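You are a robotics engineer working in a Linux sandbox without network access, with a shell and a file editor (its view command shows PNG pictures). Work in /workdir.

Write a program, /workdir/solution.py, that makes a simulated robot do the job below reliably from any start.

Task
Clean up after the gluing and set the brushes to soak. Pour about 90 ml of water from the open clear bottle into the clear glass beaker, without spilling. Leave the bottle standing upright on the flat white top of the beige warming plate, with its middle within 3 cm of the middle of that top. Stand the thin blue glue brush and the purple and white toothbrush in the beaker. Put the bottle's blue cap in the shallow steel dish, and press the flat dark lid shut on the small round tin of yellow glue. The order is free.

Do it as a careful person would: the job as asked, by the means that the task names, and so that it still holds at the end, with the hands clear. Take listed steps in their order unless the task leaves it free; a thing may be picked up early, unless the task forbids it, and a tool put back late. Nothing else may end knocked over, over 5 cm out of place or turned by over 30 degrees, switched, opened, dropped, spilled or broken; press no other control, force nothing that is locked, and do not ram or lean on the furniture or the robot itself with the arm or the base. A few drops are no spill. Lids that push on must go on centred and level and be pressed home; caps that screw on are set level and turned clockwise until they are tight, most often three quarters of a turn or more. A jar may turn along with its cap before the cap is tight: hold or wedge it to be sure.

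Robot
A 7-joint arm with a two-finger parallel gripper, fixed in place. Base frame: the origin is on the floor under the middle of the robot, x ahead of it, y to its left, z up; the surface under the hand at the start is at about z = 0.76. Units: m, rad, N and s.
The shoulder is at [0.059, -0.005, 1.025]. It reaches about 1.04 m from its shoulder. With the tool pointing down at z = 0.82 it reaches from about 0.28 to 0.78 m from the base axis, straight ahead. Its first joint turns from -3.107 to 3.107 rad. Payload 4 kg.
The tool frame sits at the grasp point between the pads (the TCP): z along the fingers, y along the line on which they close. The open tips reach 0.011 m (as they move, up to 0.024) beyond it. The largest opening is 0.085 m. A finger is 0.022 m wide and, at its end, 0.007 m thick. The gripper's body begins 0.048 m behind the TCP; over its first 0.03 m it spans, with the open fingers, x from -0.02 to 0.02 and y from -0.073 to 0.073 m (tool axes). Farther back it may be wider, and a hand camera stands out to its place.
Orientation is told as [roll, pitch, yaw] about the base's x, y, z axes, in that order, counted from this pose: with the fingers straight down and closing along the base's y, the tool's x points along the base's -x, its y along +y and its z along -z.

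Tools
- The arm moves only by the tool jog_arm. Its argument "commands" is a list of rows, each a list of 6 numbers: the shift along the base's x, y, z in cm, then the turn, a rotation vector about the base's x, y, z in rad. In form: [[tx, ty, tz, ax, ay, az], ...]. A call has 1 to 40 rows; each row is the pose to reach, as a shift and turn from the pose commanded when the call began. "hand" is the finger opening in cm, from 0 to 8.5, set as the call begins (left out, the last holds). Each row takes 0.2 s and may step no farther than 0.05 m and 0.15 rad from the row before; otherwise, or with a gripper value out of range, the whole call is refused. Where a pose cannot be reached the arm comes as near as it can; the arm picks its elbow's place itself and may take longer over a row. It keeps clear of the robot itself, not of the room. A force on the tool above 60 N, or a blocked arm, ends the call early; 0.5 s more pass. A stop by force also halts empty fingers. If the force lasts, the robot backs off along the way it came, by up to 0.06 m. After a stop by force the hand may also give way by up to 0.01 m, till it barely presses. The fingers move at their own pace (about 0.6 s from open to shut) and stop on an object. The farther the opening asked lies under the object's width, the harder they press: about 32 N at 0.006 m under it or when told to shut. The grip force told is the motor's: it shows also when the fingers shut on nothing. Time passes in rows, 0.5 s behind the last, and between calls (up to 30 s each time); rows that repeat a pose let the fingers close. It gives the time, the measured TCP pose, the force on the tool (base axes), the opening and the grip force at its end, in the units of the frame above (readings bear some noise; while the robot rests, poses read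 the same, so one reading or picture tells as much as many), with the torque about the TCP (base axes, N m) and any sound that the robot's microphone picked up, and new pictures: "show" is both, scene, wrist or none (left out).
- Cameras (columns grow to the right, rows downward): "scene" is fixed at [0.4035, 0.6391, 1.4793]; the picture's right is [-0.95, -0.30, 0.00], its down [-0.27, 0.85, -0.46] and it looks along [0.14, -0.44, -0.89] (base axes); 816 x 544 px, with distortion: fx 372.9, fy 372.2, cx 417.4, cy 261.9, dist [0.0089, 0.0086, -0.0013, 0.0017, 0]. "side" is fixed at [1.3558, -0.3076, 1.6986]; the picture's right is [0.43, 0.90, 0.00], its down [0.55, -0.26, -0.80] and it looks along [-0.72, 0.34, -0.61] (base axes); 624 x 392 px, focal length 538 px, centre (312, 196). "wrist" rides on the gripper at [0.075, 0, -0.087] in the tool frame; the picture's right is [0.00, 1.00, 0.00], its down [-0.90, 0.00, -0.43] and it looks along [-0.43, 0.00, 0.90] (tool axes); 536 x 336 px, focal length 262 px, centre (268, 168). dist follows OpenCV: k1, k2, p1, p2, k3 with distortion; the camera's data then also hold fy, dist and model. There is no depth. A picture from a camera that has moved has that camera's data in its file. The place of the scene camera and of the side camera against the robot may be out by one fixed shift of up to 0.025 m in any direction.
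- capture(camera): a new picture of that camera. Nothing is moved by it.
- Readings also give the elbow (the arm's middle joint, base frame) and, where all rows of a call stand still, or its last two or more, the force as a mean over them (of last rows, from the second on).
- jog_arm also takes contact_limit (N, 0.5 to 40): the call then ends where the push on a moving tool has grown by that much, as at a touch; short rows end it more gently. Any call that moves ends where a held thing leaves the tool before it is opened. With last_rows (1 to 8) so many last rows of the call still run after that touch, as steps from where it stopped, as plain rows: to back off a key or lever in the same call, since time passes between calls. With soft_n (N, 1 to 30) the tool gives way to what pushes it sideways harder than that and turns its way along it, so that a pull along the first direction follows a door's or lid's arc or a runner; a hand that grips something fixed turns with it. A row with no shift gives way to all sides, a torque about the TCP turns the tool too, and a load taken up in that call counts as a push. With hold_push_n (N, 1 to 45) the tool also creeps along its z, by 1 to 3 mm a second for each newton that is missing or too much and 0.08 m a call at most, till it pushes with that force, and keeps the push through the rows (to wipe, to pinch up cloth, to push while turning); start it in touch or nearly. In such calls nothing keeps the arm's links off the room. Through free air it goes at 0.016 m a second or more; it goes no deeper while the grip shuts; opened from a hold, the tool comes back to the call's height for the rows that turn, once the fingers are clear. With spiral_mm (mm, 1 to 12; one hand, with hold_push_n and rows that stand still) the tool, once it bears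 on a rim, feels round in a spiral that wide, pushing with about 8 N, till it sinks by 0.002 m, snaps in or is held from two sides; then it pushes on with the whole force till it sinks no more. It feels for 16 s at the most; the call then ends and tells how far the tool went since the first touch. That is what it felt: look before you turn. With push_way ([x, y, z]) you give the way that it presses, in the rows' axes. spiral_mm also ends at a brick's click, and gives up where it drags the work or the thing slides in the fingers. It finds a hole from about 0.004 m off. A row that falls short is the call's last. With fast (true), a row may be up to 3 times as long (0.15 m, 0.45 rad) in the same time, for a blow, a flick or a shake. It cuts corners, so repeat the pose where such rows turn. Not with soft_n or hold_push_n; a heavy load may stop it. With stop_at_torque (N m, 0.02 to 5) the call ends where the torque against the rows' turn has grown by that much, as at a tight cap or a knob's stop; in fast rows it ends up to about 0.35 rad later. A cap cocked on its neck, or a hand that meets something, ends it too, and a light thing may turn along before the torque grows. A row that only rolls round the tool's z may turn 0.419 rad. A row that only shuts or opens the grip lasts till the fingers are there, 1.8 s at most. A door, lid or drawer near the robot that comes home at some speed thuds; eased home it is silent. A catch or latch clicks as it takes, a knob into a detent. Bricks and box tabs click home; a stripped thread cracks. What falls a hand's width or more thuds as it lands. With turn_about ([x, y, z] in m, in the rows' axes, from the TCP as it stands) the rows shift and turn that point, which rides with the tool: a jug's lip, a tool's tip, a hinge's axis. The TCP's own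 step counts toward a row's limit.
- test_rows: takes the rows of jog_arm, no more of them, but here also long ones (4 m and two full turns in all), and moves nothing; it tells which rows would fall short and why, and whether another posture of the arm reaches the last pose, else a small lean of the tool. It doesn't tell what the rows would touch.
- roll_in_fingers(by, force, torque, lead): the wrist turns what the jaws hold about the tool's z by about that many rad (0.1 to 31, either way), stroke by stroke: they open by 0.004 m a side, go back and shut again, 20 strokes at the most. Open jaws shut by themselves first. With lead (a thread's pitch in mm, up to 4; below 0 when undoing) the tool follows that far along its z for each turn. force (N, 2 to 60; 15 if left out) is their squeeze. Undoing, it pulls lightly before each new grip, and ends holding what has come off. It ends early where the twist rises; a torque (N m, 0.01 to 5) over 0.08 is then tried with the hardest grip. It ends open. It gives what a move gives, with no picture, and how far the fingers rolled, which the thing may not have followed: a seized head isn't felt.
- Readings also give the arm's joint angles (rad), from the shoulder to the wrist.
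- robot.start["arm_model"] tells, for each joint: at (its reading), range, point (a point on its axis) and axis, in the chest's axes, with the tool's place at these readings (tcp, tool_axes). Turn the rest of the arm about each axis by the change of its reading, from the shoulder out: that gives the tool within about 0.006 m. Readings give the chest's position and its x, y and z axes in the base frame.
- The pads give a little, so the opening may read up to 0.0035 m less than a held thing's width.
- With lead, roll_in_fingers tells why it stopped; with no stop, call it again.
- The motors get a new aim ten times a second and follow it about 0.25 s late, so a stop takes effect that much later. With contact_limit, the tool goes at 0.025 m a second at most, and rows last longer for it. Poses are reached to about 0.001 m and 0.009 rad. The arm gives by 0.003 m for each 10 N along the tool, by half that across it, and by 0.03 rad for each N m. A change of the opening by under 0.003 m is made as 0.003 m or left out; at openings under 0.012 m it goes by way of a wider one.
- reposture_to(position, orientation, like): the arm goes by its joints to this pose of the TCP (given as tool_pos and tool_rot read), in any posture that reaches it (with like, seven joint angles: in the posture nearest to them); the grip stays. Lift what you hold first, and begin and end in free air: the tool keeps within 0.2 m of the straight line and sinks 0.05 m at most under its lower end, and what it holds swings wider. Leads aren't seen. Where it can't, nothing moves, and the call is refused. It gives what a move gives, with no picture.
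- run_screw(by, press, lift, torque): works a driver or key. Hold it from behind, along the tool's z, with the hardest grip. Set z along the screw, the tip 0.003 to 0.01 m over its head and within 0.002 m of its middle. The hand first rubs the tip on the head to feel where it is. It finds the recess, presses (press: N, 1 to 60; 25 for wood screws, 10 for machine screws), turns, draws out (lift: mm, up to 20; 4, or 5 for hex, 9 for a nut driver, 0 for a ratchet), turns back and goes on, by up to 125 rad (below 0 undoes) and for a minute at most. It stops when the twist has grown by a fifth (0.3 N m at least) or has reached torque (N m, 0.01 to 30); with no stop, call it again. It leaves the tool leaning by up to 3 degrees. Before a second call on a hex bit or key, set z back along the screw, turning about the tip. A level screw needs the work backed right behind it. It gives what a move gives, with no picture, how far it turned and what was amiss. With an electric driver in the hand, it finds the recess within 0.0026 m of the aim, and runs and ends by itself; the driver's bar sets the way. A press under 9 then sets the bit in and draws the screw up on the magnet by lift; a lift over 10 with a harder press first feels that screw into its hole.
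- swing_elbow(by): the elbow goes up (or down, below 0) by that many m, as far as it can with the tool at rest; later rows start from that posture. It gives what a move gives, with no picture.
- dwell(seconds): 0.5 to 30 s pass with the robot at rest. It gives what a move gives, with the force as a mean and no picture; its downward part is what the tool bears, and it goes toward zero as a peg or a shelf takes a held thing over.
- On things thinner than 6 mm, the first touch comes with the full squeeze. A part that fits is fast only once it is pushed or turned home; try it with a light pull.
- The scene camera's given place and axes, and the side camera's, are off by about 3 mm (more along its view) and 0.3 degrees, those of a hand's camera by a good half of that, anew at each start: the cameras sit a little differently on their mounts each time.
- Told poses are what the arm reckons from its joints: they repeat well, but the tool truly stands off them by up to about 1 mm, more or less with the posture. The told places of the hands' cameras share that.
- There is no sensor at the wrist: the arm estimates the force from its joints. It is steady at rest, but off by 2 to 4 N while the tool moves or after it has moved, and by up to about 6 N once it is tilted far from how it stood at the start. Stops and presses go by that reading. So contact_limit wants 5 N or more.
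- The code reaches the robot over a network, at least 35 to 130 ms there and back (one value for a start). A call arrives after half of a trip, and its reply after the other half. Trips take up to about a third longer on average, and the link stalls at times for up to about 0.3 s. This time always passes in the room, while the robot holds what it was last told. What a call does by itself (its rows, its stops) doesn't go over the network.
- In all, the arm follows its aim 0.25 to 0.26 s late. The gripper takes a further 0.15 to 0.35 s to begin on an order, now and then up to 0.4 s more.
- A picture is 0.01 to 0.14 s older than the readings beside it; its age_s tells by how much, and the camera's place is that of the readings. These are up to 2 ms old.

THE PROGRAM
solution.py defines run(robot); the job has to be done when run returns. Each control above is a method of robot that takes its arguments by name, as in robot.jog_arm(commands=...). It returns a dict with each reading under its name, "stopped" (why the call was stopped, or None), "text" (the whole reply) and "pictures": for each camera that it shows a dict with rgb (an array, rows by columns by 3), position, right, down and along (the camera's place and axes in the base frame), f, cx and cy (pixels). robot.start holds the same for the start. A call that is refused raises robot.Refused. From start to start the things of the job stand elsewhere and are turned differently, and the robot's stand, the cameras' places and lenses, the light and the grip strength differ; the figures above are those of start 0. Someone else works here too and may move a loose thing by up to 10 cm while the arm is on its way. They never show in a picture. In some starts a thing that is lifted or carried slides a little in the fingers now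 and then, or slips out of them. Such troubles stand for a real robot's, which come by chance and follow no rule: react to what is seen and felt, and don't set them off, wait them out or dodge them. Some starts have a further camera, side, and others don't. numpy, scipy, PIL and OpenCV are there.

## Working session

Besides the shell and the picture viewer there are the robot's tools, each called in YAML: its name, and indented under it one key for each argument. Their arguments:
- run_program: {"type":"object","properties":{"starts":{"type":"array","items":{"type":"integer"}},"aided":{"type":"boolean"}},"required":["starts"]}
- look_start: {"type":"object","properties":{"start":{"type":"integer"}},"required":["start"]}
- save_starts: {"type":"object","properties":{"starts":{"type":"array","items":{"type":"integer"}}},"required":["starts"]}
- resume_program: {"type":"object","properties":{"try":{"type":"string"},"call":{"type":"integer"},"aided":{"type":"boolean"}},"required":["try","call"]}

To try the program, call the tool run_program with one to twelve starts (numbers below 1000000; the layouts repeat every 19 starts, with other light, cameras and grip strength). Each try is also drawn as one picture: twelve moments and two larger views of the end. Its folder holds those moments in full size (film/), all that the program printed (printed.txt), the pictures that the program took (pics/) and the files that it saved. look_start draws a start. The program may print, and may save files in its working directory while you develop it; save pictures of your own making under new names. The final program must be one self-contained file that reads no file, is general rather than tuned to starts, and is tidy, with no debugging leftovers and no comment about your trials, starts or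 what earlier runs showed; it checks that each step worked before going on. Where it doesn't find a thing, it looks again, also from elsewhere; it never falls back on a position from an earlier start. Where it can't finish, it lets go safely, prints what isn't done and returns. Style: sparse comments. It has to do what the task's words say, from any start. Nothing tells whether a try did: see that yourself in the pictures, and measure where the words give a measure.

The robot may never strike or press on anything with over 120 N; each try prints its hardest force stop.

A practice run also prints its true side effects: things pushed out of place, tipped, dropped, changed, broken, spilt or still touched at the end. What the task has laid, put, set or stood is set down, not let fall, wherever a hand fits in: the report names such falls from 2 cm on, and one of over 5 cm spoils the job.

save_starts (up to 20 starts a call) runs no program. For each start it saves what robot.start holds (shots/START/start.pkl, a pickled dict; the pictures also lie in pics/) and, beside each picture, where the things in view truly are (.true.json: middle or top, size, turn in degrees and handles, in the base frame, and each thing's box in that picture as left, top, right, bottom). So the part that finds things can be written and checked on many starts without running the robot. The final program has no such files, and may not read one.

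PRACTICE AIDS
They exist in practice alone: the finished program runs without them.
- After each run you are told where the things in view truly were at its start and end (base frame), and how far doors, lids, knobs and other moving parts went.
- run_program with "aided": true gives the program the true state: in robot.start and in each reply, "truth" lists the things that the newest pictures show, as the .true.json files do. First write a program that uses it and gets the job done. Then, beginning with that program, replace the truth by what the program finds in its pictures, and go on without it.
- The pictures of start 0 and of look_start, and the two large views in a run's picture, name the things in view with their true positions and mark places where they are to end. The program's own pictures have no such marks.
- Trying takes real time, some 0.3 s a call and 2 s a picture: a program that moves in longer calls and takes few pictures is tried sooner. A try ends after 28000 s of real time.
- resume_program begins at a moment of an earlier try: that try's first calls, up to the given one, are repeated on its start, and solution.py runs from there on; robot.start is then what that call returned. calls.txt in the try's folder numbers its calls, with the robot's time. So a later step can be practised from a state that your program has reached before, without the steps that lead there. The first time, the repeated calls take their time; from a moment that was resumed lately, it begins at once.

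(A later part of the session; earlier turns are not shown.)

run_program:
  starts: [76019,76020,76021,76022,76023,76024,76026,76028,76030]
  aided: true

```text
start 76019: the program ran to its end; ended at 288 s after 175 calls; force stops 0; side effects: none; picture: runs/037_start76019/film.png
truly, at the start (base frame, m): rinse bottle middle [0.366, 0.1, 0.828], turned -100.0 degrees; lab beaker middle [0.312, 0.324, 0.807], turned 52.0 degrees; warming plate top [0.547, -0.03, 0.834], turned -90.0 degrees; glue brush middle [0.318, 0.451, 0.766], turned 47.0 degrees; toothbrush middle [0.334, 0.576, 0.765], turned -9.0 degrees; cap middle [0.48, 0.52, 0.773], turned -90.0 degrees; screw dish middle [0.435, 0.4, 0.774], turned -90.0 degrees; tin of ultraviolet glue middle [0.768, 0.264, 0.77], turned -113.0 degrees; cell charger plug middle [0.268, 0.2, 0.865], turned 90.0 degrees; cell charger cord middle [0.353, 0.182, 0.775]; warming plate plug middle [0.268, 0.0, 0.865], turned 90.0 degrees
truly, at the end (base frame, m): rinse bottle middle [0.366, 0.1, 0.828], turned -100.0 degrees; lab beaker middle [0.312, 0.324, 0.807], turned 52.0 degrees; warming plate top [0.547, -0.03, 0.834], turned -90.0 degrees; glue brush middle [0.318, 0.451, 0.766], turned 47.0 degrees; toothbrush middle [0.334, 0.576, 0.765], turned -9.0 degrees; cap middle [0.48, 0.52, 0.773], turned -90.0 degrees; screw dish middle [0.429, 0.405, 0.774], turned -82.0 degrees; tin of ultraviolet glue middle [0.768, 0.264, 0.77], turned -113.0 degrees; glue tin lid middle [0.437, 0.405, 0.773], turned 160.0 degrees; cell charger plug middle [0.268, 0.2, 0.865], turned 90.0 degrees; alcohol dish middle [0.61, 0.48, 0.844], slid to -0.0 (shut 0.0, open 0.007); cell charger cord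 middle [0.353, 0.182, 0.775]; alcohol dispenser middle [0.61, 0.48, 0.797], turned -90.0 degrees; black wiping cloth middle [0.395, 0.652, 0.772], its own corners [[0.333, 0.68, 0.764], [0.344, 0.629, 0.782], [0.438, 0.619, 0.791], [0.46, 0.643, 0.76]], 36% lying open; tool pot middle [0.605, 0.288, 0.809], turned -90.0 degrees; white glue crumb middle [0.485, 0.664, 0.761], turned -90.0 degrees
truly, parts that move: cell charger key slides from 0 (shut) to 2 (open) mm: -0 at the start, -0 to -0 on the way, -0 at the end; warming plate key slides from 0 (shut) to 2 (open) mm: -0 at the start, -0 to -0 on the way, -0 at the end; warming plate dial turns from -90 (shut) to 90 (open) degrees: -90 at the start, -90 to -90 on the way, -90 at the end; ultraviolet box lid turns from 0 (shut) to 100 (open) degrees: -0 at the start, -0 to -0 on the way, -0 at the end; ultraviolet lamp box key slides from 0 (shut) to 2 (open) mm: -0 at the start, -0 to -0 on the way, -0 at the end; screen cleaner spray trigger turns from 0 (shut) to 20 (open) degrees: -0 at the start, -0 to -0 on the way, -0 at the end; alcohol dish slides from 0 (shut) to 7 (open) mm: -0 at the start, -0 to -0 on the way, -0 at the end
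Not done: shut the tin

start 76020: the program ran to its end; ended at 274 s after 135 calls; force stops 0; side effects: none; picture: runs/037_start76020/film.png
truly, at the start (base frame, m): rinse bottle middle [0.506, 0.276, 0.828], turned -27.0 degrees; lab beaker middle [0.381, 0.263, 0.807], turned -7.0 degrees; warming plate top [0.647, -0.08, 0.834], turned -90.0 degrees; glue brush middle [0.627, 0.471, 0.766], turned 89.0 degrees; toothbrush middle [0.44, 0.49, 0.765], turned 0.0 degrees; cap middle [0.58, 0.47, 0.773], turned -90.0 degrees; screw dish middle [0.421, 0.395, 0.774], turned -166.0 degrees; tin of ultraviolet glue middle [0.86, 0.18, 0.77], turned 72.0 degrees; warming plate plug middle [0.368, -0.05, 0.865], turned 90.0 degrees; cell charger plug middle [0.368, 0.15, 0.865], turned 90.0 degrees; warming plate cord middle [0.458, -0.069, 0.774]; cell charger cord middle [0.453, 0.131, 0.775]
truly, at the end (base frame, m): rinse bottle middle [0.506, 0.276, 0.828], turned -27.0 degrees; lab beaker middle [0.381, 0.263, 0.807], turned -7.0 degrees; warming plate top [0.647, -0.08, 0.834], turned -90.0 degrees; glue brush middle [0.627, 0.471, 0.766], turned 89.0 degrees; toothbrush middle [0.44, 0.49, 0.765], turned 0.0 degrees; cap middle [0.421, 0.394, 0.782], turned 66.0 degrees; screw dish middle [0.421, 0.395, 0.774], turned -166.0 degrees; tin of ultraviolet glue middle [0.86, 0.185, 0.77], turned 73.0 degrees; tool pot middle [0.705, 0.238, 0.809], turned -90.0 degrees; cell charger key middle [0.698, 0.153, 0.786], slid to -0.0 (shut 0.0, open 0.002); glue tin lid middle [0.86, 0.185, 0.777], turned 166.0 degrees; alcohol dish middle [0.71, 0.43, 0.844], slid to -0.0 (shut 0.0, open 0.007); cell charger middle [0.647, 0.12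, 0.774], turned 90.0 degrees; alcohol dispenser middle [0.71, 0.43, 0.797], turned -90.0 degrees; warming plate dial middle [0.72, -0.058, 0.791], turned to -90.0 degrees (shut -90.0, open 90.0); warming plate middle [0.647, -0.08, 0.797], turned 90.0 degrees
truly, parts that move: cell charger key slides from 0 (shut) to 2 (open) mm: -0 at the start, -0 to -0 on the way, -0 at the end; ultraviolet box lid turns from 0 (shut) to 100 (open) degrees: -0 at the start, -0 to -0 on the way, -0 at the end; warming plate dial turns from -90 (shut) to 90 (open) degrees: -90 at the start, -90 to -90 on the way, -90 at the end; alcohol dish slides from 0 (shut) to 7 (open) mm: -0 at the start, -0 to -0 on the way, -0 at the end; warming plate key slides from 0 (shut) to 2 (open) mm: -0 at the start, -0 to -0 on the way, -0 at the end; screen cleaner spray trigger turns from 0 (shut) to 20 (open) degrees: -0 at the start, -0 to -0 on the way, -0 at the end; ultraviolet lamp box key slides from 0 (shut) to 2 (open) mm: -0 at the start, -0 to -0 on the way, -0 at the end
The job is done.

start 76021: the program ran to its end; ended at 217 s after 110 calls; force stops 0; side effects: none; picture: runs/037_start76021/film.png
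truly, at the start (base frame, m): rinse bottle middle [0.311, 0.159, 0.828], turned 124.0 degrees; lab beaker middle [0.248, 0.3, 0.807], turned 59.0 degrees; warming plate top [0.497, -0.13, 0.834], turned -90.0 degrees; glue brush middle [0.557, 0.433, 0.766], turned 175.0 degrees; toothbrush middle [0.28, 0.426, 0.765], turned -157.0 degrees; cap middle [0.43, 0.42, 0.773], turned -90.0 degrees; screw dish middle [0.385, 0.3, 0.774], turned -90.0 degrees; tin of ultraviolet glue middle [0.725, 0.34, 0.77], turned -3.0 degrees; tool pot middle [0.555, 0.188, 0.809], turned -90.0 degrees; alcohol dish middle [0.56, 0.38, 0.844], slid to -0.0 (shut 0.0, open 0.007); cell charger key middle [0.548, 0.103, 0.786], slid to -0.0 (shut 0.0, open 0.002); glue tin lid middle [0.45, 0.19, 0.764], turned -90.0 degrees; cell charger middle [0.497, 0.07, 0.774], turned 90.0 degrees; alcohol dispenser middle [0.56, 0.38, 0.797], turned -90.0 degrees; cell charger plug middle [0.218, 0.1, 0.865], turned 90.0 degrees; warming plate key middle [0.564, -0.052, 0.793], slid to -0.0 (shut 0.0, open 0.002)
truly, at the end (base frame, m): rinse bottle middle [0.311, 0.159, 0.828], turned 124.0 degrees; lab beaker middle [0.248, 0.3, 0.807], turned 59.0 degrees; warming plate top [0.497, -0.13, 0.834], turned -90.0 degrees; glue brush middle [0.557, 0.433, 0.766], turned 175.0 degrees; toothbrush middle [0.28, 0.426, 0.765], turned -157.0 degrees; cap middle [0.43, 0.42, 0.773], turned -90.0 degrees; screw dish middle [0.385, 0.3, 0.774], turned -90.0 degrees; tin of ultraviolet glue middle [0.731, 0.34, 0.77], turned -3.0 degrees; alcohol dish middle [0.56, 0.38, 0.844], slid to -0.0 (shut 0.0, open 0.007); alcohol dispenser middle [0.56, 0.38, 0.797], turned -90.0 degrees; glue tin lid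 middle [0.731, 0.34, 0.777], turned 98.0 degrees; tool pot middle [0.555, 0.188, 0.809], turned -90.0 degrees; cell charger key middle [0.548, 0.103, 0.786], slid to -0.0 (shut 0.0, open 0.002); blue back cover middle [0.535, 0.601, 0.761], turned 178.0 degrees; cell charger middle [0.497, 0.07, 0.774], turned 90.0 degrees
truly, parts that move: alcohol dish slides from 0 (shut) to 7 (open) mm: -0 at the start, -0 to -0 on the way, -0 at the end; cell charger key slides from 0 (shut) to 2 (open) mm: -0 at the start, -0 to -0 on the way, -0 at the end; warming plate key slides from 0 (shut) to 2 (open) mm: -0 at the start, -0 to -0 on the way, -0 at the end; warming plate dial turns from -90 (shut) to 90 (open) degrees: -90 at the start, -90 to -90 on the way, -90 at the end; ultraviolet box lid turns from 0 (shut) to 100 (open) degrees: -0 at the start, -0 to -0 on the way, -0 at the end; screen cleaner spray trigger turns from 0 (shut) to 20 (open) degrees: -0 at the start, -0 to -0 on the way, -0 at the end; ultraviolet lamp box key slides from 0 (shut) to 2 (open) mm: -0 at the start, -0 to -0 on the way, -0 at the end
The job is done.

start 76022: the program ran to its end; ended at 451 s after 220 calls; force stops 0; side effects: none; picture: runs/037_start76022/film.png
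truly, at the start (base frame, m): rinse bottle middle [0.4, 0.162, 0.828], turned -140.0 degrees; lab beaker middle [0.269, 0.289, 0.807], turned 74.0 degrees; warming plate top [0.547, -0.13, 0.834], turned -90.0 degrees; glue brush middle [0.543, 0.388, 0.766], turned -85.0 degrees; toothbrush middle [0.34, 0.44, 0.765], turned 0.0 degrees; cap middle [0.48, 0.42, 0.773], turned -90.0 degrees; screw dish middle [0.444, 0.306, 0.774], turned 50.0 degrees; tin of ultraviolet glue middle [0.716, 0.095, 0.77], turned 63.0 degrees; cell charger plug middle [0.268, 0.1, 0.865], turned 90.0 degrees; warming plate plug middle [0.268, -0.1, 0.865], turned 90.0 degrees; cell charger middle [0.547, 0.07, 0.774], turned 90.0 degrees; cell charger cord middle [0.353, 0.082, 0.775]; warming plate middle [0.547, -0.13, 0.797], turned 90.0 degrees; cell charger key middle [0.598, 0.103, 0.786], slid to -0.0 (shut 0.0, open 0.002); warming plate cord middle [0.358, -0.119, 0.774]; tool pot middle [0.605, 0.188, 0.809], turned -90.0 degrees
truly, at the end (base frame, m): rinse bottle middle [0.4, 0.162, 0.828], turned -140.0 degrees; lab beaker middle [0.269, 0.289, 0.807], turned 74.0 degrees; warming plate top [0.547, -0.13, 0.834], turned -90.0 degrees; glue brush middle [0.543, 0.388, 0.766], turned -85.0 degrees; toothbrush middle [0.34, 0.44, 0.765], turned 0.0 degrees; cap middle [0.48, 0.42, 0.773], turned -90.0 degrees; screw dish middle [0.444, 0.306, 0.774], turned 50.0 degrees; tin of ultraviolet glue middle [0.716, 0.095, 0.77], turned 63.0 degrees; glue tin lid middle [0.539, 0.07, 0.79], turned -140.0 degrees; cell charger key middle [0.598, 0.103, 0.786], slid to -0.0 (shut 0.0, open 0.002); cell charger middle [0.547, 0.07, 0.774], turned 90.0 degrees; tool pot middle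 [0.605, 0.188, 0.809], turned -90.0 degrees; warming plate key middle [0.614, -0.052, 0.793], slid to -0.0 (shut 0.0, open 0.002); cell charger plug middle [0.268, 0.1, 0.865], turned 90.0 degrees; warming plate middle [0.547, -0.13, 0.797], turned 90.0 degrees; warming plate dial middle [0.62, -0.108, 0.791], turned to -90.0 degrees (shut -90.0, open 90.0)
truly, parts that move: cell charger key slides from 0 (shut) to 2 (open) mm: -0 at the start, -0 to -0 on the way, -0 at the end; alcohol dish slides from 0 (shut) to 7 (open) mm: -0 at the start, -0 to -0 on the way, -0 at the end; warming plate dial turns from -90 (shut) to 90 (open) degrees: -90 at the start, -90 to -90 on the way, -90 at the end; ultraviolet box lid turns from 0 (shut) to 100 (open) degrees: -0 at the start, -0 to -0 on the way, -0 at the end; warming plate key slides from 0 (shut) to 2 (open) mm: -0 at the start, -0 to -0 on the way, -0 at the end; ultraviolet lamp box key slides from 0 (shut) to 2 (open) mm: -0 at the start, -0 to -0 on the way, -0 at the end; screen cleaner spray trigger turns from 0 (shut) to 20 (open) degrees: -0 at the start, -0 to -0 on the way, -0 at the end
Not done: shut the tin

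start 76023: the program ran to its end; ended at 212 s after 113 calls; force stops 0; side effects: none; picture: runs/037_start76023/film.png
truly, at the start (base frame, m): rinse bottle middle [0.321, 0.047, 0.828], turned -15.0 degrees; lab beaker middle [0.27, 0.392, 0.807], turned -90.0 degrees; warming plate top [0.497, -0.08, 0.834], turned -90.0 degrees; glue brush middle [0.664, 0.204, 0.766], turned -52.0 degrees; toothbrush middle [0.299, 0.495, 0.765], turned 17.0 degrees; cap middle [0.43, 0.47, 0.773], turned -90.0 degrees; screw dish middle [0.329, 0.259, 0.774], turned -54.0 degrees; tin of ultraviolet glue middle [0.721, 0.338, 0.77], turned -163.0 degrees; warming plate plug middle [0.218, -0.05, 0.865], turned 90.0 degrees; warming plate middle [0.497, -0.08, 0.797], turned 90.0 degrees; warming plate cord middle [0.308, -0.069, 0.774]; cell charger plug middle [0.218, 0.15, 0.865], turned 90.0 degrees; ultraviolet lamp box plug middle [0.218, -0.32, 0.865], turned 90.0 degrees; warming plate dial middle [0.57, -0.058, 0.791], turned to -90.0 degrees (shut -90.0, open 90.0); cell charger cord middle [0.303, 0.132, 0.775]; cell charger middle [0.497, 0.12, 0.774], turned 90.0 degrees
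truly, at the end (base frame, m): rinse bottle middle [0.321, 0.047, 0.828], turned -15.0 degrees; lab beaker middle [0.27, 0.392, 0.807], turned -90.0 degrees; warming plate top [0.497, -0.08, 0.834], turned -90.0 degrees; glue brush middle [0.664, 0.204, 0.766], turned -52.0 degrees; toothbrush middle [0.299, 0.495, 0.765], turned 17.0 degrees; cap middle [0.43, 0.47, 0.773], turned -90.0 degrees; screw dish middle [0.329, 0.259, 0.774], turned -54.0 degrees; tin of ultraviolet glue middle [0.721, 0.344, 0.77], turned -164.0 degrees; alcohol dish middle [0.56, 0.43, 0.844], slid to -0.0 (shut 0.0, open 0.007); alcohol dispenser middle [0.56, 0.43, 0.797], turned -90.0 degrees; tool pot middle [0.555, 0.238, 0.809], turned -90.0 degrees; glue tin lid middle [0.721, 0.344, 0.777], turned 147.0 degrees; cell charger key middle [0.548, 0.153, 0.786], slid to -0.0 (shut 0.0, open 0.002); cell charger middle [0.497, 0.12, 0.774], turned 90.0 degrees; blue back cover middle [0.535, 0.651, 0.761], turned 178.0 degrees; warming plate key middle [0.564, -0.002, 0.793], slid to -0.0 (shut 0.0, open 0.002)
truly, parts that move: warming plate dial turns from -90 (shut) to 90 (open) degrees: -90 at the start, -90 to -90 on the way, -90 at the end; alcohol dish slides from 0 (shut) to 7 (open) mm: -0 at the start, -0 to -0 on the way, -0 at the end; cell charger key slides from 0 (shut) to 2 (open) mm: -0 at the start, -0 to -0 on the way, -0 at the end; ultraviolet box lid turns from 0 (shut) to 100 (open) degrees: -0 at the start, -0 to -0 on the way, -0 at the end; screen cleaner spray trigger turns from 0 (shut) to 20 (open) degrees: -0 at the start, -0 to -0 on the way, -0 at the end; warming plate key slides from 0 (shut) to 2 (open) mm: -0 at the start, -0 to -0 on the way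, -0 at the end; ultraviolet lamp box key slides from 0 (shut) to 2 (open) mm: -0 at the start, -0 to -0 on the way, -0 at the end
The job is done.

start 76024: the program ran to its end; ended at 234 s after 113 calls; force stops 0; side effects: none; picture: runs/037_start76024/film.png
truly, at the start (base frame, m): rinse bottle middle [0.264, 0.294, 0.828], turned 59.0 degrees; lab beaker middle [0.253, 0.394, 0.807], turned 179.0 degrees; warming plate top [0.497, -0.03, 0.834], turned -90.0 degrees; glue brush middle [0.475, 0.57, 0.766], turned -88.0 degrees; toothbrush middle [0.269, 0.552, 0.765], turned -144.0 degrees; cap middle [0.43, 0.52, 0.773], turned -90.0 degrees; screw dish middle [0.385, 0.4, 0.774], turned -90.0 degrees; tin of ultraviolet glue middle [0.643, 0.516, 0.77], turned -144.0 degrees; warming plate plug middle [0.218, 0.0, 0.865], turned 90.0 degrees; cell charger plug middle [0.218, 0.2, 0.865], turned 90.0 degrees; warming plate middle [0.497, -0.03, 0.797], turned 90.0 degrees; warming plate cord middle [0.308, -0.019, 0.774]; cell charger cord middle [0.303, 0.182, 0.775]
truly, at the end (base frame, m): rinse bottle middle [0.264, 0.294, 0.828], turned 59.0 degrees; lab beaker middle [0.253, 0.394, 0.807], turned 179.0 degrees; warming plate top [0.497, -0.03, 0.834], turned -90.0 degrees; glue brush middle [0.477, 0.57, 0.766], turned -88.0 degrees; toothbrush middle [0.269, 0.552, 0.765], turned -144.0 degrees; cap middle [0.43, 0.52, 0.773], turned -90.0 degrees; screw dish middle [0.385, 0.4, 0.774], turned -90.0 degrees; tin of ultraviolet glue middle [0.648, 0.514, 0.77], turned -144.0 degrees; alcohol dish middle [0.56, 0.48, 0.844], slid to -0.0 (shut 0.0, open 0.007); alcohol dispenser middle [0.56, 0.48, 0.797],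 turned -90.0 degrees; glue tin lid middle [0.648, 0.514, 0.777], turned 109.0 degrees; tool pot middle [0.555, 0.288, 0.809], turned -90.0 degrees; blue back cover middle [0.535, 0.701, 0.761], turned 178.0 degrees; black wiping cloth middle [0.345, 0.652, 0.772], its own corners [[0.283, 0.68, 0.764], [0.294, 0.629, 0.782], [0.388, 0.619, 0.791], [0.41, 0.643, 0.76]], 36% lying open; cell charger key middle [0.548, 0.203, 0.786], slid to -0.0 (shut 0.0, open 0.002); cell charger middle [0.497, 0.17, 0.774], turned 90.0 degrees
truly, parts that move: cell charger key slides from 0 (shut) to 2 (open) mm: -0 at the start, -0 to -0 on the way, -0 at the end; alcohol dish slides from 0 (shut) to 7 (open) mm: -0 at the start, -0 to -0 on the way, -0 at the end; warming plate dial turns from -90 (shut) to 90 (open) degrees: -90 at the start, -90 to -90 on the way, -90 at the end; ultraviolet box lid turns from 0 (shut) to 100 (open) degrees: -0 at the start, -0 to -0 on the way, -0 at the end; screen cleaner spray trigger turns from 0 (shut) to 20 (open) degrees: -0 at the start, -0 to -0 on the way, -0 at the end; warming plate key slides from 0 (shut) to 2 (open) mm: -0 at the start, -0 to -0 on the way, -0 at the end; ultraviolet lamp box key slides from 0 (shut) to 2 (open) mm: -0 at the start, -0 to -0 on the way, -0 at the end
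The job is done.

start 76026: the program ran to its end; ended at 732 s after 307 calls; force stops 0; side effects: glue tin was pushed out of place; picture: runs/037_start76026/film.png
truly, at the start (base frame, m): rinse bottle middle [0.303, -0.398, 0.828], turned -129.0 degrees; lab beaker middle [0.272, -0.188, 0.807], turned -107.0 degrees; warming plate top [0.547, -0.53, 0.834], turned -90.0 degrees; glue brush middle [0.589, -0.134, 0.766], turned -17.0 degrees; toothbrush middle [0.34, 0.04, 0.765], turned 0.0 degrees; cap middle [0.48, 0.02, 0.773], turned -90.0 degrees; screw dish middle [0.435, -0.1, 0.774], turned -90.0 degrees; tin of ultraviolet glue middle [0.771, 0.025, 0.77], turned -119.0 degrees; cell charger plug middle [0.268, -0.3, 0.865], turned 90.0 degrees; alcohol dish middle [0.61, -0.02, 0.844], slid to -0.0 (shut 0.0, open 0.007); glue tin lid middle [0.5, -0.21, 0.764], turned -90.0 degrees; cell charger cord middle [0.353, -0.318, 0.775]; tool pot middle [0.605, -0.212, 0.809], turned -90.0 degrees
truly, at the end (base frame, m): rinse bottle middle [0.303, -0.398, 0.828], turned -129.0 degrees; lab beaker middle [0.272, -0.188, 0.807], turned -107.0 degrees; warming plate top [0.547, -0.53, 0.834], turned -90.0 degrees; glue brush middle [0.589, -0.134, 0.766], turned -17.0 degrees; toothbrush middle [0.34, 0.04, 0.765], turned 0.0 degrees; cap middle [0.437, -0.1, 0.782], turned 150.0 degrees; screw dish middle [0.435, -0.1, 0.774], turned -90.0 degrees; tin of ultraviolet glue middle [0.834, 0.044, 0.77], turned -120.0 degrees; cell charger plug middle [0.268, -0.3, 0.865], turned 90.0 degrees; cell charger cord middle [0.353, -0.318, 0.775]; tool pot middle [0.605, -0.212, 0.809], turned -90.0 degrees; cell charger middle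 [0.547, -0.33, 0.774], turned 90.0 degrees; alcohol dish middle [0.61, -0.02, 0.844], slid to -0.0 (shut 0.0, open 0.007); cell charger key middle [0.598, -0.297, 0.786], slid to -0.0 (shut 0.0, open 0.002); alcohol dispenser middle [0.61, -0.02, 0.797], turned -90.0 degrees; warming plate plug middle [0.268, -0.5, 0.865], turned 90.0 degrees
truly, parts that move: alcohol dish slides from 0 (shut) to 7 (open) mm: -0 at the start, -0 to -0 on the way, -0 at the end; cell charger key slides from 0 (shut) to 2 (open) mm: -0 at the start, -0 to -0 on the way, -0 at the end; flex cable end turns from -100 (shut) to 100 (open) degrees: -0 at the start, -0 to -0 on the way, -0 at the end; warming plate key slides from 0 (shut) to 2 (open) mm: -0 at the start, -0 to -0 on the way, -0 at the end; warming plate dial turns from -90 (shut) to 90 (open) degrees: -90 at the start, -90 to -90 on the way, -90 at the end
Not done: shut the tin

start 76028: the program ran to its end; ended at 366 s after 199 calls; force stops 0; side effects: screw dish was pushed out of place; picture: runs/037_start76028/film.png
truly, at the start (base frame, m): rinse bottle middle [0.326, 0.062, 0.828], turned -62.0 degrees; lab beaker middle [0.33, 0.221, 0.807], turned -178.0 degrees; warming plate top [0.597, -0.28, 0.834], turned -90.0 degrees; glue brush middle [0.765, 0.251, 0.766], turned -132.0 degrees; toothbrush middle [0.39, 0.29, 0.765], turned 0.0 degrees; cap middle [0.53, 0.27, 0.773], turned -90.0 degrees; screw dish middle [0.443, 0.049, 0.774], turned 9.0 degrees; tin of ultraviolet glue middle [0.766, -0.011, 0.77], turned 38.0 degrees; cell charger plug middle [0.318, -0.05, 0.865], turned 90.0 degrees; glue tin lid middle [0.55, 0.04, 0.764], turned -90.0 degrees; alcohol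 dish middle [0.66, 0.23, 0.844], slid to -0.0 (shut 0.0, open 0.007); cell charger cord middle [0.403, -0.069, 0.775]; tool pot middle [0.655, 0.038, 0.809], turned -90.0 degrees; cell charger middle [0.597, -0.08, 0.774], turned 90.0 degrees; cell charger key middle [0.648, -0.047, 0.786], slid to -0.0 (shut 0.0, open 0.002); alcohol dispenser middle [0.66, 0.23, 0.797], turned -90.0 degrees
truly, at the end (base frame, m): rinse bottle middle [0.326, 0.062, 0.828], turned -62.0 degrees; lab beaker middle [0.33, 0.221, 0.807], turned -178.0 degrees; warming plate top [0.597, -0.28, 0.834], turned -90.0 degrees; glue brush middle [0.765, 0.251, 0.766], turned -132.0 degrees; toothbrush middle [0.39, 0.29, 0.765], turned 0.0 degrees; cap middle [0.53, 0.27, 0.773], turned -90.0 degrees; screw dish middle [0.41, -0.036, 0.774], turned -148.0 degrees; tin of ultraviolet glue middle [0.766, -0.011, 0.77], turned 38.0 degrees; cell charger plug middle [0.318, -0.05, 0.865], turned 90.0 degrees; glue tin lid middle [0.416, -0.035, 0.773], turned -22.0 degrees; cell charger cord middle [0.403, -0.069, 0.775]; warming plate plug middle [0.318, -0.25, 0.865], turned 90.0 degrees; cell charger middle [0.597, -0.08, 0.774], turned 90.0 degrees; cell charger key middle [0.648, -0.047, 0.786], slid to -0.0 (shut 0.0, open 0.002); tool pot middle [0.655, 0.038, 0.809], turned -90.0 degrees; warming plate cord middle [0.408, -0.269, 0.774]
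truly, parts that move: alcohol dish slides from 0 (shut) to 7 (open) mm: -0 at the start, -0 to -0 on the way, -0 at the end; cell charger key slides from 0 (shut) to 2 (open) mm: -0 at the start, -0 to -0 on the way, -0 at the end; ultraviolet box lid turns from 0 (shut) to 100 (open) degrees: -0 at the start, -0 to -0 on the way, -0 at the end; warming plate dial turns from -90 (shut) to 90 (open) degrees: -90 at the start, -90 to -90 on the way, -90 at the end; warming plate key slides from 0 (shut) to 2 (open) mm: -0 at the start, -0 to -0 on the way, -0 at the end; screen cleaner spray trigger turns from 0 (shut) to 20 (open) degrees: -0 at the start, -0 to -0 on the way, -0 at the end; ultraviolet lamp box key slides from 0 (shut) to 2 (open) mm: -0 at the start, -0 to -0 on the way, -0 at the end
Not done: shut the tin

start 76030: the program ran to its end; ended at 230 s after 113 calls; force stops 0; side effects: none; picture: runs/037_start76030/film.png
truly, at the start (base frame, m): rinse bottle middle [0.345, 0.227, 0.828], turned -66.0 degrees; lab beaker middle [0.235, 0.367, 0.807], turned 164.0 degrees; warming plate top [0.497, -0.08, 0.834], turned -90.0 degrees; glue brush middle [0.631, 0.4, 0.766], turned -103.0 degrees; toothbrush middle [0.287, 0.499, 0.765], turned -177.0 degrees; cap middle [0.43, 0.47, 0.773], turned -90.0 degrees; screw dish middle [0.365, 0.381, 0.774], turned -94.0 degrees; tin of ultraviolet glue middle [0.725, 0.298, 0.77], turned 72.0 degrees; cell charger plug middle [0.218, 0.15, 0.865], turned 90.0 degrees; warming plate plug middle [0.218, -0.05, 0.865], turned 90.0 degrees; cell charger cord middle [0.303, 0.132, 0.775]; cell charger middle [0.497, 0.12, 0.774], turned 90.0 degrees; glue tin lid middle [0.45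, 0.24, 0.764], turned -90.0 degrees; cell charger key middle [0.548, 0.153, 0.786], slid to -0.0 (shut 0.0, open 0.002); tool pot middle [0.555, 0.238, 0.809], turned -90.0 degrees; warming plate cord middle [0.308, -0.069, 0.774]
truly, at the end (base frame, m): rinse bottle middle [0.345, 0.227, 0.828], turned -66.0 degrees; lab beaker middle [0.235, 0.367, 0.807], turned 164.0 degrees; warming plate top [0.497, -0.08, 0.834], turned -90.0 degrees; glue brush middle [0.631, 0.4, 0.766], turned -103.0 degrees; toothbrush middle [0.287, 0.499, 0.765], turned -177.0 degrees; cap middle [0.43, 0.47, 0.773], turned -89.0 degrees; screw dish middle [0.369, 0.376, 0.774], turned -80.0 degrees; tin of ultraviolet glue middle [0.724, 0.294, 0.77], turned 72.0 degrees; alcohol dish middle [0.56, 0.43, 0.844], slid to -0.0 (shut 0.0, open 0.007); tool pot middle [0.555, 0.238, 0.809], turned -90.0 degrees; glue tin lid middle [0.724, 0.294, 0.777], turned -5.0 degrees; alcohol dispenser middle [0.56, 0.43, 0.797], turned -90.0 degrees; cell charger key middle [0.548, 0.153, 0.786], slid to -0.0 (shut 0.0, open 0.002); cell charger middle [0.497, 0.12, 0.774], turned 90.0 degrees; warming plate key middle [0.564, -0.002, 0.793], slid to -0.0 (shut 0.0, open 0.002)
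truly, parts that move: cell charger key slides from 0 (shut) to 2 (open) mm: -0 at the start, -0 to -0 on the way, -0 at the end; alcohol dish slides from 0 (shut) to 7 (open) mm: -0 at the start, -0 to -0 on the way, -0 at the end; warming plate key slides from 0 (shut) to 2 (open) mm: -0 at the start, -0 to -0 on the way, -0 at the end; warming plate dial turns from -90 (shut) to 90 (open) degrees: -90 at the start, -90 to -90 on the way, -90 at the end; ultraviolet box lid turns from 0 (shut) to 100 (open) degrees: -0 at the start, -0 to -0 on the way, -0 at the end; screen cleaner spray trigger turns from 0 (shut) to 20 (open) degrees: -0 at the start, -0 to -0 on the way, -0 at the end; ultraviolet lamp box key slides from 0 (shut) to 2 (open) mm: -0 at the start, -0 to -0 on the way, -0 at the end
The job is done.
```

```bash
cd /workdir && ls runs | tail -15 && diff -r bak/src_035 src | head -300
```

```text
036_start76002
036_start76003
036_start76004
036_start76005
036_start76007
036_start76008
037_start76019
037_start76020
037_start76021
037_start76022
037_start76023
037_start76024
037_start76026
037_start76028
037_start76030
diff -r bak/src_035/d_find.py src/d_find.py
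28a29,34
> def lettered(r, g, b):
>     """Thin strokes that are yellower and lighter than their ground."""
>     strokes = cv2.morphologyEx((r + g) / 2 - b, cv2.MORPH_TOPHAT, np.ones((9, 9)))
>     return ramp(strokes, 12, 35) * ramp(g - cv2.GaussianBlur(g, (0, 0), 4.0), 0, 12)
> 
> 
136a143,153
> def find_lid(views, patch):
>     """Score and middle of the dull disc with yellow print, at any height and slope."""
>     disc, found = np.ones((int(0.036 / patch.cell),) * 2, np.float32), []
>     for height in np.arange(0.008, 0.05, 0.008):
>         total, count = ring_votes(views, patch, 0.029, height)
>         ink, ground = (spread(colour_map(views, patch, colour, height), disc / disc.size) for colour in (lettered, dull))
>         xy, score = patch.peak(total / (count + 0.7) * ramp(ink, 0.03, 0.13) * ramp(ground, 0.55, 0.72))
>         found.append((score, at_height(xy, height)))
>     return max(found, key=lambda f: f[0])
> 
> 
332a350,371
> 
> 
> def fit_disc(views, middle, kind):
>     """The pose of a flat round thing whose top lies about there, however it slopes."""
>     images = [cv2.GaussianBlur(np.log(view.rgb + 20), (0, 0), 0.7) for view in views]
> 
>     def poses(trials):
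>         return middle + trials[:, :3], turn(np.c_[trials[:, 3:], np.zeros(len(trials))])
> 
>     def merit(trials, margin):
>         place, frame = poses(trials)
>         inner, outer = (place[:, None] + circle(kind.radius + s * margin, 0.0, 32) @ flipped(frame) for s in (-1, 1))
>         return sum((np.tanh(norm(view.at(image, outer) - view.at(image, inner)) / 0.3) * view.at(view.free, outer)).mean(1)
>                    for view, image in zip(views, images))
> 
>     aside, slope = np.arange(-2, 3) * 0.003, np.arange(-5, 6) * 0.18
>     trials = np.stack(grid(aside, aside, np.arange(-3, 4) * 0.004, slope, slope), -1)
>     steps = np.array([0.001, 0.001, 0.002, 0.07, 0.07]) * np.stack(grid(*[[-1, 0, 1]] * 5), -1)
>     for scale, margin in (1.0, 0.003), (1.0, 0.002), (0.5, 0.0015), (0.3, 0.0012):
>         trials = (trials[np.argsort(-merit(trials, margin))[:12], None] + scale * steps).reshape(-1, 5)
>     place, frame = take(poses(trials), np.argmax(merit(trials, 0.0012)))
>     return place - kind.height * frame[:, 2], frame
diff -r bak/src_035/f_bench.py src/f_bench.py
140a141,144
>     def scan_near(self, xy):
>         poses = list(self.scan_poses())
>         return self.scan([poses[i] for i in sorted(np.argsort([norm(p[:2] - xy) for p, _ in poses])[:6])])
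> 
171,173c175
<             poses = list(self.scan_poses())
<             nearest = sorted(np.argsort([norm(p[:2] - xy) for p, _ in poses])[:6])
<             if self.detect(name, self.scan([poses[i] for i in nearest]), Patch.around(xy, 0.27, cell_for(name))):
---
>             if self.detect(name, self.scan_near(xy), Patch.around(xy, 0.27, cell_for(name))):
216c218
<         """Sets out from here on a low way, round the tall things, in place of the first leg. Goes up if there is none."""
---
>         """Sets out on a low way, over the free bench where it can, in place of the first leg. Goes up if there is none."""
221c223,224
<         index, aside, rise = grid(np.flatnonzero((scores > scores.max() - 0.3) & (swing < 3.0)), np.arange(-3, 4) * 0.06, RISES)
---
>         index, ahead, aside, rise = grid(np.flatnonzero((scores > scores.max() - 0.3) & (swing < 3.0)), [0.0, 0.35],
>                                          np.arange(-4, 5) * 0.045, RISES)
224,227c227,234
<         first = self.pose[0] + aside[:, None] * heading(bearing(across) + np.pi / 2) + rise[:, None] * UP
<         beneath = np.linspace(first, first + across, 12, axis=1) * [1, 1, 0] + (TABLE + 0.05) * UP
<         cost = 4 * rise + np.abs(aside) + 0.5 * (self.room.clearance(beneath, 0.02) < 0) - scores[index]
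<         detour = [Leg((first, self.pose[1]), wide), Leg((first + across, legs[0].pose[1]), wide)]
---
>         second = self.pose[0] + across + aside[:, None] * heading(bearing(across) + np.pi / 2) + rise[:, None] * UP
>         first = second - (1 - ahead[:, None]) * across
>         cost = 4 * rise - scores[index]
>         for a, b in (self.pose[0], first), (first, second), (second, legs[0].pose[0]):
>             beneath = np.linspace(a, b, 12, axis=1)[:, :, None] * [1, 1, 0] + TABLE * UP
>             low, tall = ((self.room.clearance(beneath + height * UP, 0.03) < 0).mean(1) for height in (0.01, 0.07))
>             cost = cost + norm(b - a) * (0.7 + 2 * low + 6 * tall)
>         detour = [Leg((first, self.pose[1]), wide), Leg((second, legs[0].pose[1]), wide)]
diff -r bak/src_035/h_job.py src/h_job.py
196a197,225
>     def locate_lid(self):
>         """The pose of the lid, which may have come to rest on something; None if its print isn't seen."""
>         views = self.scan_near(self.spots["lid"].xy) if "lid" in self.spots else self.scan(self.scan_poses())
>         score, middle = find_lid(views, Patch(*BENCH, 0.003))
>         return fit_disc(views + self.inspect(middle), middle, ROUND["lid"]) if score > 0.22 else None
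> 
>     def lay_flat(self, place):
>         """Takes the lid off what it leans on and lays it on the bench."""
>         head, lean = grid(HEADS, [0.0, 0.2, 0.4, 0.6])
>         grips = raised(pinch((0, 0), head, lean, width_of("lid"), -0.001), -TABLE)
>         grasps = compose(place, grips)
>         hover = backed(grasps, 0.06)
>         legs = [Leg(pose, hand_balls(OPEN), ["lid"]) for pose in (self.overhead(hover), hover, backed(grasps, 0.01))]
>         self.grip(OPEN)
>         index, (_, hover, _) = self.set_out(legs, 0.3 * lean + 5 * np.abs(grasps[1][:, 2, 1]))
>         self.step_to(hover)
>         self.close_on("lid", take(grasps, index))
>         self.held = inverse(take(grips, index))
>         self.retreat()
>         self.put_back()
> 
>     def retrieve_lid(self):
>         place = self.locate_lid()
>         if place:
>             self.note("lid", Spot(place[0][:2]))
>             if place[0][2] > TABLE + 0.004:
>                 self.stale.add("lid")
>                 self.lay_flat(place)
> 
246a276,277
>         if not self.lying("lid"):
>             self.retrieve_lid()
260c291
<         if self.lying("lid") or "tin" not in self.spots:
---
>         if not self.shut:
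263,264c294,302
<         views = self.inspect(at_height(xy, 0.02))
<         return self.detect("lid", views, Patch.around(xy, 0.045, 0.001), lift=LID_SEAT) and self.shut
---
>         if not self.detect("lid", self.inspect(at_height(xy, 0.02)), Patch.around(xy, 0.045, 0.001), lift=LID_SEAT):
>             place = self.locate_lid()
>             if place is None:
>                 raise Failed("the shut tin is nowhere to be seen")
>             self.shut = abs(place[0][2] - TABLE - LID_SEAT) < 0.004 and place[1][2, 2] > 0.98
>             if self.shut:
>                 self.note("tin", Spot(place[0][:2]))
>                 self.note("lid", Spot(place[0][:2], lift=LID_SEAT))
>         return self.shut
```

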